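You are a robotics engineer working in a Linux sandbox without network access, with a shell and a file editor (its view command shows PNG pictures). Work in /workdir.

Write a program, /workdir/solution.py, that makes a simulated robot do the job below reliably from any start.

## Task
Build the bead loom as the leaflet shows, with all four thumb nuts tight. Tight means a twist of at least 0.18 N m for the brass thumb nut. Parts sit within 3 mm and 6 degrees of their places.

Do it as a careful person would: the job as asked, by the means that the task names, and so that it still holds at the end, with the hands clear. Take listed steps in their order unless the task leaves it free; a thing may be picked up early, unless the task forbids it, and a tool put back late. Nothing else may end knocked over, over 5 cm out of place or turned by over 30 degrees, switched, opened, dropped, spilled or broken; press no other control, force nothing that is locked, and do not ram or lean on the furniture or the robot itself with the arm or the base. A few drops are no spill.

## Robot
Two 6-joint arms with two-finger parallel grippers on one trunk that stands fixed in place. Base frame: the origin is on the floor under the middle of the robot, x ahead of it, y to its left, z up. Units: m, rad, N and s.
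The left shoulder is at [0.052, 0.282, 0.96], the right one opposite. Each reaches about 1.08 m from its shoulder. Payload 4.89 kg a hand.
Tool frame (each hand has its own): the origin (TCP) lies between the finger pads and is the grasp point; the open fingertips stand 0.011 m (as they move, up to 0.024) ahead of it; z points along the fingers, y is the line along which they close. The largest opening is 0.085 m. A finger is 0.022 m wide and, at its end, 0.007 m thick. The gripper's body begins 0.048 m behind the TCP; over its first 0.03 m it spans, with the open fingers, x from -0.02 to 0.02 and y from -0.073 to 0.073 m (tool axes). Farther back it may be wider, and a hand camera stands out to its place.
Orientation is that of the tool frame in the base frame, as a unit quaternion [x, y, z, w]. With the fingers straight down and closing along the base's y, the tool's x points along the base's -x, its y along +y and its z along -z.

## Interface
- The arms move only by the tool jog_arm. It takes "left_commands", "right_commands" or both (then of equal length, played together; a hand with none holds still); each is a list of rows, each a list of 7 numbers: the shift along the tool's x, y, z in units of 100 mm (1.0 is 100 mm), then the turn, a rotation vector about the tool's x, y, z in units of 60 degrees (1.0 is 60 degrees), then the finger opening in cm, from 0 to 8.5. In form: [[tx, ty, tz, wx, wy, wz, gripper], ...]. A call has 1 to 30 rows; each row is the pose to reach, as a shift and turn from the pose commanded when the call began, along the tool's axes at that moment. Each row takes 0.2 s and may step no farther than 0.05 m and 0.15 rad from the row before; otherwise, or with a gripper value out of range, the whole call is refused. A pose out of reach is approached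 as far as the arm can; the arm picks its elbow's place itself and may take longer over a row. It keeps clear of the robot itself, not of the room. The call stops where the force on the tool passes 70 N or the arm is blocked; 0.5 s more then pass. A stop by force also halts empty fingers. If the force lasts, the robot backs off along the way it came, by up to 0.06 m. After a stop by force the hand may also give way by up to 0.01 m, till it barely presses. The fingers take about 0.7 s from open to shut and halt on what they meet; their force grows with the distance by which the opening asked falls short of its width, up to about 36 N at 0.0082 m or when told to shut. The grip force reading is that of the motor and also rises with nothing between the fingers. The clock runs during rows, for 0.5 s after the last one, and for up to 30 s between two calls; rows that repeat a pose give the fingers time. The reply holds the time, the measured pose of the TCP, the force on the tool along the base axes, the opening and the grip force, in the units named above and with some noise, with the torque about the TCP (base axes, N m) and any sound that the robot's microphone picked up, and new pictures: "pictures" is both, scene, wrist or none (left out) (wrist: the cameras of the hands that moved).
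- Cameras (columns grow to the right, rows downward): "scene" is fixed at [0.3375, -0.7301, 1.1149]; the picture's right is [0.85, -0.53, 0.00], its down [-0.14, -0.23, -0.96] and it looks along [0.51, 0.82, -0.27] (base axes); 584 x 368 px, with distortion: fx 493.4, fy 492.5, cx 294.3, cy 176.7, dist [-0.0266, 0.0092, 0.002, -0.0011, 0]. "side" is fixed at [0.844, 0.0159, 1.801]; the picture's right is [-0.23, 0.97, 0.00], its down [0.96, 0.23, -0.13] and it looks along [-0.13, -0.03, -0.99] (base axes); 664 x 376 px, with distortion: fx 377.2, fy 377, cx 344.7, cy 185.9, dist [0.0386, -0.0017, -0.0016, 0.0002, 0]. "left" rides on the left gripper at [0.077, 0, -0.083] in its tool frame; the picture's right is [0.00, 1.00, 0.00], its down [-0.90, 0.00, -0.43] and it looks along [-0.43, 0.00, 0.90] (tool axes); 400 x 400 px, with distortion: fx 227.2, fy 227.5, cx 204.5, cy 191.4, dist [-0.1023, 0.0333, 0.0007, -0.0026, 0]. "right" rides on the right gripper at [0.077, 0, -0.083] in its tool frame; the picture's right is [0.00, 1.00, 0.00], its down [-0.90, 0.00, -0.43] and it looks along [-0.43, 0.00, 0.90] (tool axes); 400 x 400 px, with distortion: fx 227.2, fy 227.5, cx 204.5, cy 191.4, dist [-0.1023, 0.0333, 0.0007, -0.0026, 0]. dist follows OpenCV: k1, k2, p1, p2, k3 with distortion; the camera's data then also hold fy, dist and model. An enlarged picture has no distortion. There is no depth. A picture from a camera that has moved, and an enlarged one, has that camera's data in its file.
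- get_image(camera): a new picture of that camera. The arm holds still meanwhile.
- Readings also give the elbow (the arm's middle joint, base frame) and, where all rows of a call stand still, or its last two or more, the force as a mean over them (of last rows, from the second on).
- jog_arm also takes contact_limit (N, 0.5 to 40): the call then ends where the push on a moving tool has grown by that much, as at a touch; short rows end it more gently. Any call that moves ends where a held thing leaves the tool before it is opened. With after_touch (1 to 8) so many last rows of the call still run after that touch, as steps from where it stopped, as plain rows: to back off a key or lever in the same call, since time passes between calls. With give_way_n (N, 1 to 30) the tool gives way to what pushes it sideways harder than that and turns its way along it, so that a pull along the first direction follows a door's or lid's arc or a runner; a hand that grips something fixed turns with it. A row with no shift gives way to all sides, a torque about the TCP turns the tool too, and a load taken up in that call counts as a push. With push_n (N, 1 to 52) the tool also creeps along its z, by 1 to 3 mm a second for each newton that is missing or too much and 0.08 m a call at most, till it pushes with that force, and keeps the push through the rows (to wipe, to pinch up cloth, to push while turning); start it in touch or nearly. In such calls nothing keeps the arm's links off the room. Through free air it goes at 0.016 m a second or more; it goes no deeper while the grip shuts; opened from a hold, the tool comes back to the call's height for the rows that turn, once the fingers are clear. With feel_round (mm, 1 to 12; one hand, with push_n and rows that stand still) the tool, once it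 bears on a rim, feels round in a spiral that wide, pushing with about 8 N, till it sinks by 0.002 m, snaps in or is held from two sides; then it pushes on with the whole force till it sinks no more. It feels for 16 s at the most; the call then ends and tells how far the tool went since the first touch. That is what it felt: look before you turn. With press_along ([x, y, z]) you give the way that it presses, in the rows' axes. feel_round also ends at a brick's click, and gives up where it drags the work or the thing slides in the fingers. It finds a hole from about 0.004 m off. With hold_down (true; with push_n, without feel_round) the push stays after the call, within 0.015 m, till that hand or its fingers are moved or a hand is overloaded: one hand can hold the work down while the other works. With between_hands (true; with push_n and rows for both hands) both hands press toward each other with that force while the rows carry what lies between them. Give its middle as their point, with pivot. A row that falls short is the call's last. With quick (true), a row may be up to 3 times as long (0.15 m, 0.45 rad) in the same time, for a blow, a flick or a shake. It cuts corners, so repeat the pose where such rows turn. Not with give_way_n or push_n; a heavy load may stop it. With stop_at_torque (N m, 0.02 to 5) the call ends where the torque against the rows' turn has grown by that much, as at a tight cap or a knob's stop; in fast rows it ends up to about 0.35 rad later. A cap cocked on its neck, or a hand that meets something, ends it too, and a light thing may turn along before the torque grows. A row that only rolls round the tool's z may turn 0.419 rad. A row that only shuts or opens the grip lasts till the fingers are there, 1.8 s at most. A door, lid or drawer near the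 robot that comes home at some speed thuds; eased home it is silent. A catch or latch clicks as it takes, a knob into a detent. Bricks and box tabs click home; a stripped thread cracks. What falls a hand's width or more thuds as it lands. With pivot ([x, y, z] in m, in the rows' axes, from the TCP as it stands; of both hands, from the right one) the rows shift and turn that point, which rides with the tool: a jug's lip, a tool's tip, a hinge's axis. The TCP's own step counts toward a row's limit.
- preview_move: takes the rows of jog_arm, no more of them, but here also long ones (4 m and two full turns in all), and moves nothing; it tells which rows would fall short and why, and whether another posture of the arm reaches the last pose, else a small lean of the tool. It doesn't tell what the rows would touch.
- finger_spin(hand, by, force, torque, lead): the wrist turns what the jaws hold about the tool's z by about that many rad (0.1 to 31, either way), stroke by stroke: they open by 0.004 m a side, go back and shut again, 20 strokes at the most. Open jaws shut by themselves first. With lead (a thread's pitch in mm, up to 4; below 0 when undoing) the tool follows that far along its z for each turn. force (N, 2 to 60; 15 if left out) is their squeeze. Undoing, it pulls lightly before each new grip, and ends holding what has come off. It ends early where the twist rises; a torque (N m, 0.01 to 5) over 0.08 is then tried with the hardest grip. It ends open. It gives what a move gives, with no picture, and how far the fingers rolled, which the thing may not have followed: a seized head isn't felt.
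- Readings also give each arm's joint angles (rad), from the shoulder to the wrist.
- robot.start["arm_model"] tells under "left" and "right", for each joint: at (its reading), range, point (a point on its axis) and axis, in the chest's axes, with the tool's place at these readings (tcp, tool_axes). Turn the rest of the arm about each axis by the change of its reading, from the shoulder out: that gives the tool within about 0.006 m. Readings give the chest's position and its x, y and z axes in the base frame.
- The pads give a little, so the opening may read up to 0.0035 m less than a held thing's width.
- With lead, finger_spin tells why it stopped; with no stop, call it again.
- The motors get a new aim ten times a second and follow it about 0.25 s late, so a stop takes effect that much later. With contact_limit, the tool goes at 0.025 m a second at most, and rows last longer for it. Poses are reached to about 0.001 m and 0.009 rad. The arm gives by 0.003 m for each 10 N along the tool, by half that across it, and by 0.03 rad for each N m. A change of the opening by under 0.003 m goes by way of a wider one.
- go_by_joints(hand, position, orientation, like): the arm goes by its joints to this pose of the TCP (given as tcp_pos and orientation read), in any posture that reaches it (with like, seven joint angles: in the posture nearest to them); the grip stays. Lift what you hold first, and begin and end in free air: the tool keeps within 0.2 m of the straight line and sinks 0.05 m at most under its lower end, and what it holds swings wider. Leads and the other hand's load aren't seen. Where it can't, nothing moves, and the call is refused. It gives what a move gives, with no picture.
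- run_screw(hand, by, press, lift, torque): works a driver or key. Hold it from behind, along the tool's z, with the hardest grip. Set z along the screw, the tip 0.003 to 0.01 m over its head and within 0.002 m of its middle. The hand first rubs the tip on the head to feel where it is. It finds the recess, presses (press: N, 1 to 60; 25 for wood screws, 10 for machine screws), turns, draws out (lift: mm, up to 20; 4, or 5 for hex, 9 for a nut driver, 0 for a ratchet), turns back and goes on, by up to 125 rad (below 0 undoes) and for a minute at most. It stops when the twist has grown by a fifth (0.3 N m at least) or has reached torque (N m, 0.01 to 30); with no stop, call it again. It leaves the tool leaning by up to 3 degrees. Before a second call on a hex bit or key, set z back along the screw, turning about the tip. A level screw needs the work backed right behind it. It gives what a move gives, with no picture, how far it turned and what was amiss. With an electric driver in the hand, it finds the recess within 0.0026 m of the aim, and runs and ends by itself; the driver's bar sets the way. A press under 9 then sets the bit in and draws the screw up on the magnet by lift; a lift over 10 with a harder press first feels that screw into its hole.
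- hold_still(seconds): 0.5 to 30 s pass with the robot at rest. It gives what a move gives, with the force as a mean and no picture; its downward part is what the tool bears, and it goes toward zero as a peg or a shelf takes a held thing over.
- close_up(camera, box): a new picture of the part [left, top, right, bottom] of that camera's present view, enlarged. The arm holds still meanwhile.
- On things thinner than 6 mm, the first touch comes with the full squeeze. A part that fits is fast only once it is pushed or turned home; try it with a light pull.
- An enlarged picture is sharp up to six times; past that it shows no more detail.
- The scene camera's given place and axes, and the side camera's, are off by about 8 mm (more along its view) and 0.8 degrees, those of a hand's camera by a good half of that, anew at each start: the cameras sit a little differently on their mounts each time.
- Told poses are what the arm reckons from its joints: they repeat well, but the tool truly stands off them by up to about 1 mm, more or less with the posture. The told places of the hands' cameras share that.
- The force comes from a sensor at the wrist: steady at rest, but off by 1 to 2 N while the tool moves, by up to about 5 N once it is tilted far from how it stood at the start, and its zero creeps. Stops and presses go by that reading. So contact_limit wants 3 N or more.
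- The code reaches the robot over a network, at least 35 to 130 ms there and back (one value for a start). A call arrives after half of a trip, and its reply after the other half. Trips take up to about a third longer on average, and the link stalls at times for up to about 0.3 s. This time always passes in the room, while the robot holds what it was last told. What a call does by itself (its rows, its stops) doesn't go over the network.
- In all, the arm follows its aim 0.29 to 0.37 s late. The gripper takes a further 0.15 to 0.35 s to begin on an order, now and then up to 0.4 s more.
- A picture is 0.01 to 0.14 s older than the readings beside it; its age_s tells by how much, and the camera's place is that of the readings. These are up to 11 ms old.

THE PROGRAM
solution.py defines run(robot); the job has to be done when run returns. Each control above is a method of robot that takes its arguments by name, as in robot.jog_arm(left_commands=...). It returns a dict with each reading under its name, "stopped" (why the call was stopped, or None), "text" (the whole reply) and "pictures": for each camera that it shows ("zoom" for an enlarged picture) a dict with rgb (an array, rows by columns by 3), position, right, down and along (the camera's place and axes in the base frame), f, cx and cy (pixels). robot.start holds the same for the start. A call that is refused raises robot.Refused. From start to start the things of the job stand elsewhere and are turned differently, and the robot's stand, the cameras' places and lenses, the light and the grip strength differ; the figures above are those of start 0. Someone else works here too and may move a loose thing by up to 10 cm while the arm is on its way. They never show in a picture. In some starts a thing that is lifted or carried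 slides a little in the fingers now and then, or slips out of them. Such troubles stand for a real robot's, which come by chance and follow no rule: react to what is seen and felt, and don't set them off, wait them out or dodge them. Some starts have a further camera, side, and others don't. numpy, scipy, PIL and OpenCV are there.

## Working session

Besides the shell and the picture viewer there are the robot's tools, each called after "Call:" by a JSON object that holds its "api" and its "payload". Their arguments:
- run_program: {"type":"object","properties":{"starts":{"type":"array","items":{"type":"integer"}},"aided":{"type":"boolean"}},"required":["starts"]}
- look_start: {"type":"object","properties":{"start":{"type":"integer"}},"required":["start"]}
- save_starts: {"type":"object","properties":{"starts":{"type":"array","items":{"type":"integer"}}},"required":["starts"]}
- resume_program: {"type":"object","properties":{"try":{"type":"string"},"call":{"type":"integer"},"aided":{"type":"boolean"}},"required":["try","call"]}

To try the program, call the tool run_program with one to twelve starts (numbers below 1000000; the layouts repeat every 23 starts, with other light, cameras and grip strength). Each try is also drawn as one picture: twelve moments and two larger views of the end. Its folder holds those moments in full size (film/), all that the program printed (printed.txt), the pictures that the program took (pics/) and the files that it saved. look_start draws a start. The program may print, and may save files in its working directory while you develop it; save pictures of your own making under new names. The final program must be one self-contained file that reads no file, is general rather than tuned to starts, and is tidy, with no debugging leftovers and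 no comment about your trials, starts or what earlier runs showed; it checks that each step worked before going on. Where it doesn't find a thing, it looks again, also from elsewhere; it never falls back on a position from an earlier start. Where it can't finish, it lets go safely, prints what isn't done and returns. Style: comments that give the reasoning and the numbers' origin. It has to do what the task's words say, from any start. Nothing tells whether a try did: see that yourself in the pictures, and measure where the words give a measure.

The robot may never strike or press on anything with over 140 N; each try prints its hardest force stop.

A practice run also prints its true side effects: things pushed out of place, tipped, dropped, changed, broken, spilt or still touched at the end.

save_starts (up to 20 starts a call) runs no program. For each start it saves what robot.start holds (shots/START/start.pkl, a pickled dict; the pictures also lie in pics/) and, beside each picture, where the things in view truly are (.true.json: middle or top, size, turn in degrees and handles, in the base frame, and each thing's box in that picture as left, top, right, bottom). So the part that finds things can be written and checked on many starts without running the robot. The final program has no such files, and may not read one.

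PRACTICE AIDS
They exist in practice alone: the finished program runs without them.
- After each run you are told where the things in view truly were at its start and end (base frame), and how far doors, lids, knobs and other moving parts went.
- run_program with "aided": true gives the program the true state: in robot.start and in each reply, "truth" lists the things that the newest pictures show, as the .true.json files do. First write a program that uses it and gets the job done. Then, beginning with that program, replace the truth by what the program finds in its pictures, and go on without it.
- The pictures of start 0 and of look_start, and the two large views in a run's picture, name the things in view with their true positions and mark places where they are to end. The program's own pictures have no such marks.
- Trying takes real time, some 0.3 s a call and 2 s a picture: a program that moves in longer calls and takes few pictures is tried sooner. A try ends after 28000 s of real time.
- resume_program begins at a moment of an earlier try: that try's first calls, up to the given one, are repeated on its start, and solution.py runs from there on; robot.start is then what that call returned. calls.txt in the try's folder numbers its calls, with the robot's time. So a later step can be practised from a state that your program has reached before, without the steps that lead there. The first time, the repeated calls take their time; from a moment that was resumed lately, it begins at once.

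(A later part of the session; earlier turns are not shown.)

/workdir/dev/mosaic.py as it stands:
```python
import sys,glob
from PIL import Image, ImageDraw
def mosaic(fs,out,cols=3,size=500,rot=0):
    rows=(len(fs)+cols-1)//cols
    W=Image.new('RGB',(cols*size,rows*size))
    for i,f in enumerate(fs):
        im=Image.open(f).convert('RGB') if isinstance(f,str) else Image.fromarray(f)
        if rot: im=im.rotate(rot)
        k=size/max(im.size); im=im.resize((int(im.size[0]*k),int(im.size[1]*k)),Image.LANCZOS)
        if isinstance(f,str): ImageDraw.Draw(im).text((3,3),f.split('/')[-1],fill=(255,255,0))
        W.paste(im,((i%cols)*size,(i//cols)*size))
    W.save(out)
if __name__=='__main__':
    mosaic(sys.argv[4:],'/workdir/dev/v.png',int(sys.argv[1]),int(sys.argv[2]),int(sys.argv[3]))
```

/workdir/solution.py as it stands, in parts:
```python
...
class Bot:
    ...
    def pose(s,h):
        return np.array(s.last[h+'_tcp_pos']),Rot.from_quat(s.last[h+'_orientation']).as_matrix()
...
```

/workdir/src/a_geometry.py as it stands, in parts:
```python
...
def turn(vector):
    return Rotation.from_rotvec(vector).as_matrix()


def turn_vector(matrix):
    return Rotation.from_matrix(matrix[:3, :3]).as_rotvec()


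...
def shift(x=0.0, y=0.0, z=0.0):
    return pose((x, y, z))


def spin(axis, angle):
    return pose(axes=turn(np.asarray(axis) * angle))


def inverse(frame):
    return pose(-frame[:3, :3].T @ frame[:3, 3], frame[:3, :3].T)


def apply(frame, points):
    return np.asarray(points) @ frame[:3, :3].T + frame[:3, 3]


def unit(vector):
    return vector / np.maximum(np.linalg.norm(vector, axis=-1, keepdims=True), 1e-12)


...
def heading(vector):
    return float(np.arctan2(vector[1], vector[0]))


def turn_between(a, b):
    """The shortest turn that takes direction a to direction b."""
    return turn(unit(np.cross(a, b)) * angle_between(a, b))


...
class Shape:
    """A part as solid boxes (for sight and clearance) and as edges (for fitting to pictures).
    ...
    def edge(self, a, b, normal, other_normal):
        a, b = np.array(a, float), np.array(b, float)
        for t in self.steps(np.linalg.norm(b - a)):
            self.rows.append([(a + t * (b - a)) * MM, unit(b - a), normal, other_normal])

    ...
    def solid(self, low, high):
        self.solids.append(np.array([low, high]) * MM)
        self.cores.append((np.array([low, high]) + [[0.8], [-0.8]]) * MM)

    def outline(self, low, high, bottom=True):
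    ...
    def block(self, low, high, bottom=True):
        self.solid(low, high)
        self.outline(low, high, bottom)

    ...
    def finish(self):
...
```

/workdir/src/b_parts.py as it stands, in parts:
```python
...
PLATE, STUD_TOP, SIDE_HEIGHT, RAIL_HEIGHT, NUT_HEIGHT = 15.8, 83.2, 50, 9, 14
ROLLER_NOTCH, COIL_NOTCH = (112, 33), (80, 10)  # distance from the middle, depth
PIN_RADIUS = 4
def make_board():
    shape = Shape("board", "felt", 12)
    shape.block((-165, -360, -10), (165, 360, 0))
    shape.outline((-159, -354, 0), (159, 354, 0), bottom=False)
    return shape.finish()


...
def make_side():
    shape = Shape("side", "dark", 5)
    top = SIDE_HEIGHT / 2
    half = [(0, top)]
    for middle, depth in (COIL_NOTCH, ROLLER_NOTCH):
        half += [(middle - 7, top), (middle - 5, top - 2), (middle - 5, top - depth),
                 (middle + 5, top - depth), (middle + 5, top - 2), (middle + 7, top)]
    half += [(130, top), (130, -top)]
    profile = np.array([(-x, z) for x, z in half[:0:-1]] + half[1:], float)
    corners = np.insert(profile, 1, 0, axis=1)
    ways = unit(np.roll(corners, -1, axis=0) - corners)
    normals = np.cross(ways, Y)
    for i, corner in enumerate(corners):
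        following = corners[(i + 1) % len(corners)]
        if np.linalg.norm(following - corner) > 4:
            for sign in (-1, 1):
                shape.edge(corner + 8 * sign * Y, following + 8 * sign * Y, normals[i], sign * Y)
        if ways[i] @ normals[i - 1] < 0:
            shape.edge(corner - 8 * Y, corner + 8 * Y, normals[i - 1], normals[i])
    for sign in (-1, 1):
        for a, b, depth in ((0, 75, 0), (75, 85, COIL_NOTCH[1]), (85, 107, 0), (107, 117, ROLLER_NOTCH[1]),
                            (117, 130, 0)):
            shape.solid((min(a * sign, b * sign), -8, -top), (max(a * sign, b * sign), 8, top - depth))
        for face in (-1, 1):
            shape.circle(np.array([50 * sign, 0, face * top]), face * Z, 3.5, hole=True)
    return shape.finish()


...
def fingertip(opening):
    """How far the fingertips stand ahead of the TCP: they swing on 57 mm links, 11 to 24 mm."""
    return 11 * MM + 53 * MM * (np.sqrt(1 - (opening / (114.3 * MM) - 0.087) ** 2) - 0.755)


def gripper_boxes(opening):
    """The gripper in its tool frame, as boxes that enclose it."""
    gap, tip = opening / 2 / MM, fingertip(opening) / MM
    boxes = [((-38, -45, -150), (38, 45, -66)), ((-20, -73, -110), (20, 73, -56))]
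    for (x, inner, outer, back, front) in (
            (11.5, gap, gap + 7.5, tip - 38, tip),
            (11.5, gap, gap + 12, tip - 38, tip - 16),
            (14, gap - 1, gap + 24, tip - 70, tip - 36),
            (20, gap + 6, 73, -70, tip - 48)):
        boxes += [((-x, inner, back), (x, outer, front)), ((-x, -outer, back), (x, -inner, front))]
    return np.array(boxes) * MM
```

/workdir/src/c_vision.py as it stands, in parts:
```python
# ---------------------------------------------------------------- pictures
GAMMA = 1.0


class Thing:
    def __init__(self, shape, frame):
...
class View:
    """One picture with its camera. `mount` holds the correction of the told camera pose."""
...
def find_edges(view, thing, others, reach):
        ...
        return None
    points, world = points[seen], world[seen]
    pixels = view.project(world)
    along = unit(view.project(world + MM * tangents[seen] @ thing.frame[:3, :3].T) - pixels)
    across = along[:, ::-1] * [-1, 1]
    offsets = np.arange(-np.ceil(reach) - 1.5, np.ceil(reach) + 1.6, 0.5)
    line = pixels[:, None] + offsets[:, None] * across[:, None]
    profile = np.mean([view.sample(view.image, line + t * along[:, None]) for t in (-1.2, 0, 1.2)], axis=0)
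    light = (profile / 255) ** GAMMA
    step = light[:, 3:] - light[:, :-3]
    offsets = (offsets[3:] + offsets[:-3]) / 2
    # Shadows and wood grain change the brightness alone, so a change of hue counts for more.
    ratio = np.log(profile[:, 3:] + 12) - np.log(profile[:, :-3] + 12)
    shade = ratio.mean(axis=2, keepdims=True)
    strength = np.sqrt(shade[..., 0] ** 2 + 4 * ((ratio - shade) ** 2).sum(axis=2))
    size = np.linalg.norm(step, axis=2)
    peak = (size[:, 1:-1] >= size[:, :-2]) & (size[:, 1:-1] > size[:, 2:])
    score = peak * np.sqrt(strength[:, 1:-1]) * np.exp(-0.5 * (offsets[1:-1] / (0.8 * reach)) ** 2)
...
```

```bash
cd /workdir; python3 - <<'EOF'
s=open('src/c_vision.py').read()
s=s.replace("GAMMA = 1.0\n\n\n","")
s=s.replace("    light = (profile / 255) ** GAMMA\n","    light = (profile / 255) ** 1.8  # the lens blurs light, not the gamma-coded grey values\n")
open('src/c_vision.py','w').write(s)
s=open('src/b_parts.py').read()
s=s.replace("(112, 33), (80, 10)","(112, 31), (80, 10)")
s=s.replace("middle - 7,","middle - 6.2,").replace("middle + 7,","middle + 6.2,").replace("top - 2)","top - 1.2)")
s=s.replace('''    shape.block((-165, -360, -10), (165, 360, 0))
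    shape.outline((-159, -354, 0), (159, 354, 0), bottom=False)
''','''    shape.solid((-165, -360, -10), (165, 360, 0))
    for sign in (-1, 1):  # the felt's border within the wooden frame
        shape.edge((157 * sign, -351.7, -1), (157 * sign, 351.7, -1), Z, Z)
        shape.edge((-157, 351.7 * sign, -1), (157, 351.7 * sign, -1), Z, Z)
''')
a=s.index("def gripper_boxes")
s=s[:a]+'''def make_pads(opening):
    """The light grey flanks of the two finger pads, which the hand camera always has before it."""
    shape = Shape("pads", "grey", 3)
    gap, tip = opening / 2 / MM, fingertip(opening) / MM
    for sign in (-1, 1):
        inner, outer = sign * (gap + 1.4), sign * (gap + 6.6)
        for y in (inner, outer):
            shape.edge((11, y, tip - 35), (11, y, tip - 6), X, X)
        for z in (tip - 37.5, tip - 2.3):
            shape.edge((11, inner + sign, z), (11, outer - sign, z), X, X)
        shape.solid((-11, min(inner, outer), tip - 37.5), (10, max(inner, outer), tip - 2.3))
    return shape.finish()


def gripper_boxes(opening):
    """The gripper in its tool frame, as boxes that enclose it."""
    gap, tip = opening / 2 / MM, fingertip(opening) / MM
    boxes = [((-38, -45, -150), (38, 45, -70)), ((-20, -73, -110), (20, 73, -56))]
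    for x, inner, outer, back, front in ((11, gap, gap + 7, tip - 38, tip),  # pad
                                         (9, gap, gap + 14, tip - 38, tip - 10),  # its backing
                                         (14, gap + 2, gap + 22, tip - 70, tip - 36),  # finger
                                         (20, gap + 8, min(gap + 45, 73), -70, tip - 54)):  # knuckle
        boxes += [((-x, inner, back), (x, outer, front)), ((-x, -outer, back), (x, -inner, front))]
    return np.array(boxes) * MM
'''
open('src/b_parts.py','w').write(s)
EOF
cat > src/f_arm.py <<'EOF'


# ---------------------------------------------------------------- arms
DOWN = pose(axes=np.diag([-1.0, 1.0, -1.0]))  # fingers down, the hand camera toward the robot
OPEN = 85 * MM
ROLL_LIMIT = 2.95  # the last joint ends at 3.05 rad


class Trouble(Exception):
    """A step did not go as planned; the job looks again and makes a new attempt."""


def lean_and_yaw(tool):
    """Split a tool pose into a yaw about the vertical and, after it, a lean of the fingers."""
    lean = turn_between(-Z, tool[:3, 2])
    return turn_vector(lean), heading(-lean.T @ tool[:3, 0])


class Arm:
    def __init__(self, robot, readings, name):
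        self.robot, self.readings, self.name = robot, readings, name
        model = robot.start["arm_model"][name]
        points, axes = np.array(model["point"]), np.array(model["axis"])
        hinge, wrist = axes[1], axes[5] * ((points[6] - points[5]) @ axes[5])
        self.shoulder = np.array(robot.start["chest position"]) + points[0]
        self.span = sum(np.linalg.norm(np.cross(points[b] - points[a], hinge)) for a, b in ((1, 3), (3, 4)))
        self.offset = (points[5] - points[0]) @ hinge
        self.wrist_link = np.linalg.norm(wrist)
        self.tool_length = np.linalg.norm(model["tcp"] - points[5] - wrist)
        self.aim = self.tool
        self.opening = self.width
        self.camera = inverse(self.tool) @ View(robot.start["pictures"][name]).told
        self.mount = Thing(None, np.eye(4))
        self.calibrated = False

    @property
    def tool(self):
        return pose(self.read("tcp_pos"), Rotation.from_quat(self.read("orientation")).as_matrix())

    @property
    def width(self):
        return float(self.read("grip_width"))

    def read(self, key):
        return np.array(self.readings[f"{self.name}_{key}"])

    def note(self, reply):
        self.readings.update(reply)
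        return reply

    def posture(self, tool):
        """Spare reach, roll of the last joint and nearness to the wrist's singularity at a tool pose."""
        fingers = tool[:3, 2]
        wrist = tool[:3, 3] - self.tool_length * fingers - self.shoulder
        bearing = heading(wrist) - np.arcsin(np.clip(self.offset / np.hypot(*wrist[:2]), -1, 1))
        hinge = np.array([-np.sin(bearing), np.cos(bearing), 0])
        link = unit(np.cross(fingers, hinge))
        stretch = np.linalg.norm(np.cross(wrist - self.wrist_link * link, hinge))
        roll = np.arctan2(np.cross(link, tool[:3, 0]) @ fingers, -link @ tool[:3, 0])
        return min(self.span - stretch, stretch - 0.25), roll, abs(fingers @ hinge)

    def spare(self, *tools):
        """The least spare reach over some tool poses; below 0 where a joint does not allow one."""
        postures = [self.posture(tool) for tool in tools]
        return min(reach if abs(roll) < ROLL_LIMIT and sideways < 0.9 else -1 for reach, roll, sideways in postures)

    def route(self, start, goal, step):
        """Poses along a straight line, gently started and ended, rolling the way that the joint allows."""
        (lean, yaw), (end_lean, end_yaw) = lean_and_yaw(start), lean_and_yaw(goal)
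        way = goal[:3, 3] - start[:3, 3]
        nearest = (end_yaw - yaw + np.pi) % (2 * np.pi) - np.pi
        options = []
        for sweep in (nearest, nearest - np.copysign(2 * np.pi, nearest)):
            rows = max(np.linalg.norm(way) / step, (abs(sweep) + np.linalg.norm(end_lean - lean)) / 0.14)
            count = int(np.ceil(1.25 * rows + 1e-6))
            t = np.arange(1, count + 1) / count
            poses = [pose(start[:3, 3] + s * way, turn(lean + s * (end_lean - lean)) @ turn((yaw + s * sweep) * Z))
                     @ DOWN for s in t - 0.25 * np.sin(2 * np.pi * t) / (2 * np.pi)]
            rolls = np.unwrap([self.posture(p)[1] for p in (start, *poses)])
            options.append((max(np.abs(rolls).max(), ROLL_LIMIT + 0.08), poses))
        return min(options, key=lambda option: option[0])[1]

    def play(self, poses, **options):
        """Send tool poses as rows. Returns why the arm stopped early, or None."""
        while poses:
            rows, back = [], inverse(self.aim)
            for target in poses[:30]:
                step = back @ target
                if rows and np.linalg.norm(turn_vector(step)) > 2.8:
                    break
                rows.append([*map(float, step[:3, 3] / 0.1), *map(float, turn_vector(step) / (np.pi / 3)),
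                             float(np.clip(self.opening, 0, OPEN) * 100)])
            reply = self.note(self.robot.jog_arm(**{f"{self.name}_commands": rows}, **options))
            self.aim, poses = poses[len(rows) - 1], poses[len(rows):]
            if reply["stopped"] or "push_n" in options:
                self.aim = self.tool
                return reply["stopped"]
        return None

    def move(self, *goals, opening=None, step=0.045):
        """Go through poses in free air and come to rest."""
        if opening is not None:
            self.opening = opening
        poses = [self.aim]
        for goal in goals:
            poses += self.route(poses[-1], goal, step)
        stopped = self.play(poses[1:] + poses[-1:])
        error = inverse(self.aim) @ self.tool
        if stopped or np.linalg.norm(error[:3, 3]) > 6 * MM:
            self.aim = self.tool
            raise Trouble(f"the {self.name} arm did not arrive ({stopped or 'out of reach'})")
        # Rows count from the commanded pose, which is never told; let the readings pull its estimate along.
        self.aim = self.aim @ pose(0.25 * error[:3, 3], turn(0.25 * turn_vector(error)))

    def look(self, box=None):
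        if box is None:
            picture = self.note(self.robot.get_image(camera=self.name))["pictures"][self.name]
        else:
            picture = self.note(self.robot.close_up(camera=self.name, box=box))["pictures"]["zoom"]
        return View(picture, self.mount, self.tool, self.width)

    def viewpoint(self, target, distance, yaw, slant):
        """The tool pose in reach that comes nearest to seeing a point from this distance, yaw and slant."""
        options = itertools.product((0, 0.15, 0.3, 0.45, 0.6), (0, 0.3, -0.3, 0.6, -0.6, 0.9, -0.9), (1, 0.85, 1.2))
        for more, aside, scale in sorted(options, key=lambda o: o[0] + 0.4 * abs(o[1]) + abs(o[2] - 1)):
            sight = spin(Z, yaw + aside) @ spin(Y, -slant - more) @ pose(axes=np.column_stack([Y, X, -Z]))
            tool = pose(target) @ sight @ shift(z=-distance * scale) @ inverse(self.camera)
            if self.spare(tool) > 0.012 and tool[2, 3] > target[2] + 0.135:
                return tool
        return None
EOF
cat > dev/build.sh <<'EOF'
#!/bin/bash
# build.sh [extra files]: concatenates the sources (and development extras) into solution.py
cd /workdir; cat src/*.py "$@" > solution.py; python3 -m py_compile solution.py
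EOF
chmod +x dev/build.sh
cat > dev/x_survey.py <<'EOF'

import pickle
def run(robot):
    readings=dict(robot.start)
    arms={h:Arm(robot,readings,h) for h in('left','right')}
    T=robot.start['truth']
    rails=[t for t in T if 'rail' in t['name']]
    yaw=np.radians(rails[0]['yaw'])
    board=pose([*np.mean([t['centre'][:2] for t in rails],0),0.75],turn(Z*yaw))@shift(y=0.215)
    shots=[]
    for h,sg in(('left',1),('right',-1)):
        a=arms[h]; o=arms['right' if h=='left' else 'left']
        o.move(pose(o.shoulder+[0.42,0,0.08])@DOWN)
        for x,y,d,dy,sl in ((-0.02,0.36,0.33,0,0.35),(-0.02,0.2,0.33,0,0.35),(-0.02,0.02,0.33,0,0.35),(0.0,0.12,0.30,-1.2,0.3),(0.0,0.24,0.30,1.0,0.25)):
            tool=a.viewpoint(apply(board,[x,y*sg,0]),d,yaw+dy*sg,sl)
            if tool is None: print('no view',h,y); continue
            a.move(tool)
            r=a.note(robot.get_image(camera=h))
            shots.append(dict(tag='survey',cam=h,pic=r['pictures'][h],truth=r['truth']+T,read={k:v for k,v in readings.items() if k not in('pictures','truth','arm_model')}))
    pickle.dump(shots,open('shots.pkl','wb'))
EOF
dev/build.sh dev/x_survey.py
```

```text
(no output)
```

Call:
{"api": "run_program", "payload": {"starts": [2,13], "aided": true}}

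```text
start 2: the program crashed; ended at 33 s after 17 calls; force stops 0; side effects: none; picture: runs/008_start2/film.png
truly, at the start (base frame, m): bead loom base middle [0.672, 0.566, 0.792], turned -45.0 degrees; teal bead dish middle [0.52, 0.52, 0.759], turned -45.0 degrees; notched loom side middle [0.491, 0.654, 0.775], turned 45.0 degrees; loom cap rail middle [0.76, 0.385, 0.762], turned 45.0 degrees; warp roller middle [0.46, 0.791, 0.766], turned -45.0 degrees; coil bar middle [0.895, 0.356, 0.766], turned -45.0 degrees; notched loom side middle [0.387, 0.659, 0.775], turned 45.0 degrees; loom cap rail middle [0.795, 0.35, 0.762], turned 45.0 degrees; warp roller middle [0.365, 0.696, 0.766], turned -45.0 degrees; coil bar middle [0.8, 0.261, 0.766], turned -45.0 degrees; brass thumb nut middle [0.669, 0.355, 0.757], turned -149.0 degrees; brass thumb nut middle [0.573, 0.296, 0.747], turned 41.0 degrees; brass thumb nut middle [0.467, 0.409, 0.747], turned 28.0 degrees; brass thumb nut middle [0.799, 0.195, 0.757], turned 78.0 degrees
truly, at the end (base frame, m): bead loom base middle [0.672, 0.566, 0.792], turned -45.0 degrees; teal bead dish middle [0.52, 0.52, 0.759], turned -45.0 degrees; notched loom side middle [0.491, 0.654, 0.775], turned 45.0 degrees; loom cap rail middle [0.76, 0.385, 0.762], turned 45.0 degrees; warp roller middle [0.46, 0.791, 0.766], turned -45.0 degrees; coil bar middle [0.895, 0.356, 0.766], turned -45.0 degrees; notched loom side middle [0.387, 0.659, 0.775], turned 45.0 degrees; loom cap rail middle [0.795, 0.35, 0.762], turned 45.0 degrees; warp roller middle [0.365, 0.696, 0.766], turned -45.0 degrees; coil bar middle [0.8, 0.261, 0.766], turned -45.0 degrees; brass thumb nut middle [0.669, 0.355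, 0.757], turned -149.0 degrees; brass thumb nut middle [0.573, 0.296, 0.747], turned 41.0 degrees; brass thumb nut middle [0.467, 0.409, 0.747], turned 28.0 degrees; brass thumb nut middle [0.799, 0.195, 0.757], turned 78.0 degrees; blue bead board middle [0.626, 0.52, 0.753], turned -45.0 degrees
Traceback (most recent call last):
  File "solution.py", line 581, in run
    a.move(tool)
    ~~~~~~^^^^^^
  File "solution.py", line 545, in move
    raise Trouble(f"the {self.name} arm did not arrive ({stopped or 'out of reach'})")
<run_path>.Trouble: the right arm did not arrive (out of reach)

start 13: the program ran to its end; ended at 38 s after 22 calls; force stops 0; side effects: none; picture: runs/008_start13/film.png
truly, at the start (base frame, m): bead loom base middle [0.906, 0.138, 0.792], turned 92.0 degrees; teal bead dish middle [0.785, 0.2, 0.759], turned -90.0 degrees; notched loom side middle [0.698, 0.353, 0.775], turned 96.0 degrees; loom cap rail middle [0.86, -0.065, 0.762], turned 0.0 degrees; warp roller middle [0.935, 0.434, 0.766], turned -90.0 degrees; coil bar middle [0.935, -0.181, 0.766], turned -90.0 degrees; notched loom side middle [0.98, 0.515, 0.748], turned 174.0 degrees; loom cap rail middle [0.86, -0.115, 0.762], turned 0.0 degrees; warp roller middle [0.8, 0.434, 0.766], turned -90.0 degrees; coil bar middle [0.8, -0.181, 0.766], turned -90.0 degrees; brass thumb nut middle [0.707, 0.032, 0.757], turned 159.0 degrees; brass thumb nut middle [0.938, -0.253, 0.747], turned 164.0 degrees; brass thumb nut middle [0.771, 0.317, 0.757], turned 96.0 degrees; brass thumb nut middle [0.754, 0.091, 0.757], turned -126.0 degrees; blue bead board middle [0.86, 0.125, 0.753], turned -90.0 degrees
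truly, at the end (base frame, m): bead loom base middle [0.906, 0.138, 0.792], turned 92.0 degrees; teal bead dish middle [0.785, 0.2, 0.759], turned -90.0 degrees; notched loom side middle [0.698, 0.353, 0.775], turned 96.0 degrees; loom cap rail middle [0.86, -0.065, 0.762], turned 0.0 degrees; warp roller middle [0.935, 0.434, 0.766], turned -90.0 degrees; coil bar middle [0.935, -0.181, 0.766], turned -90.0 degrees; notched loom side middle [0.98, 0.515, 0.748], turned 174.0 degrees; loom cap rail middle [0.86, -0.115, 0.762], turned 0.0 degrees; warp roller middle [0.8, 0.434, 0.766], turned -90.0 degrees; coil bar middle [0.8, -0.181, 0.766], turned -90.0 degrees; brass thumb nut middle [0.707, 0.032, 0.757], turned 159.0 degrees; brass thumb nut middle [0.938, -0.253, 0.747], turned 164.0 degrees; brass thumb nut middle [0.771, 0.317, 0.757], turned 96.0 degrees; brass thumb nut middle [0.754, 0.091, 0.757], turned -126.0 degrees; blue bead board middle [0.86, 0.125, 0.753], turned -90.0 degrees; bead loom leaflet middle [1.138, 0.102, 0.873], turned -90.0 degrees
```

```bash
cd /workdir; cat runs/008*/printed.txt; python3 dev/mosaic.py 5 380 0 $(ls runs/008_start13/pics/*.png | grep -v 000_) $(ls runs/008_start2/pics/*.png | grep -v 000_)
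```

```text
Traceback (most recent call last):
  File "solution.py", line 581, in run
    a.move(tool)
    ~~~~~~^^^^^^
  File "solution.py", line 545, in move
    raise Trouble(f"the {self.name} arm did not arrive ({stopped or 'out of reach'})")
<run_path>.Trouble: the right arm did not arrive (out of reach)
```

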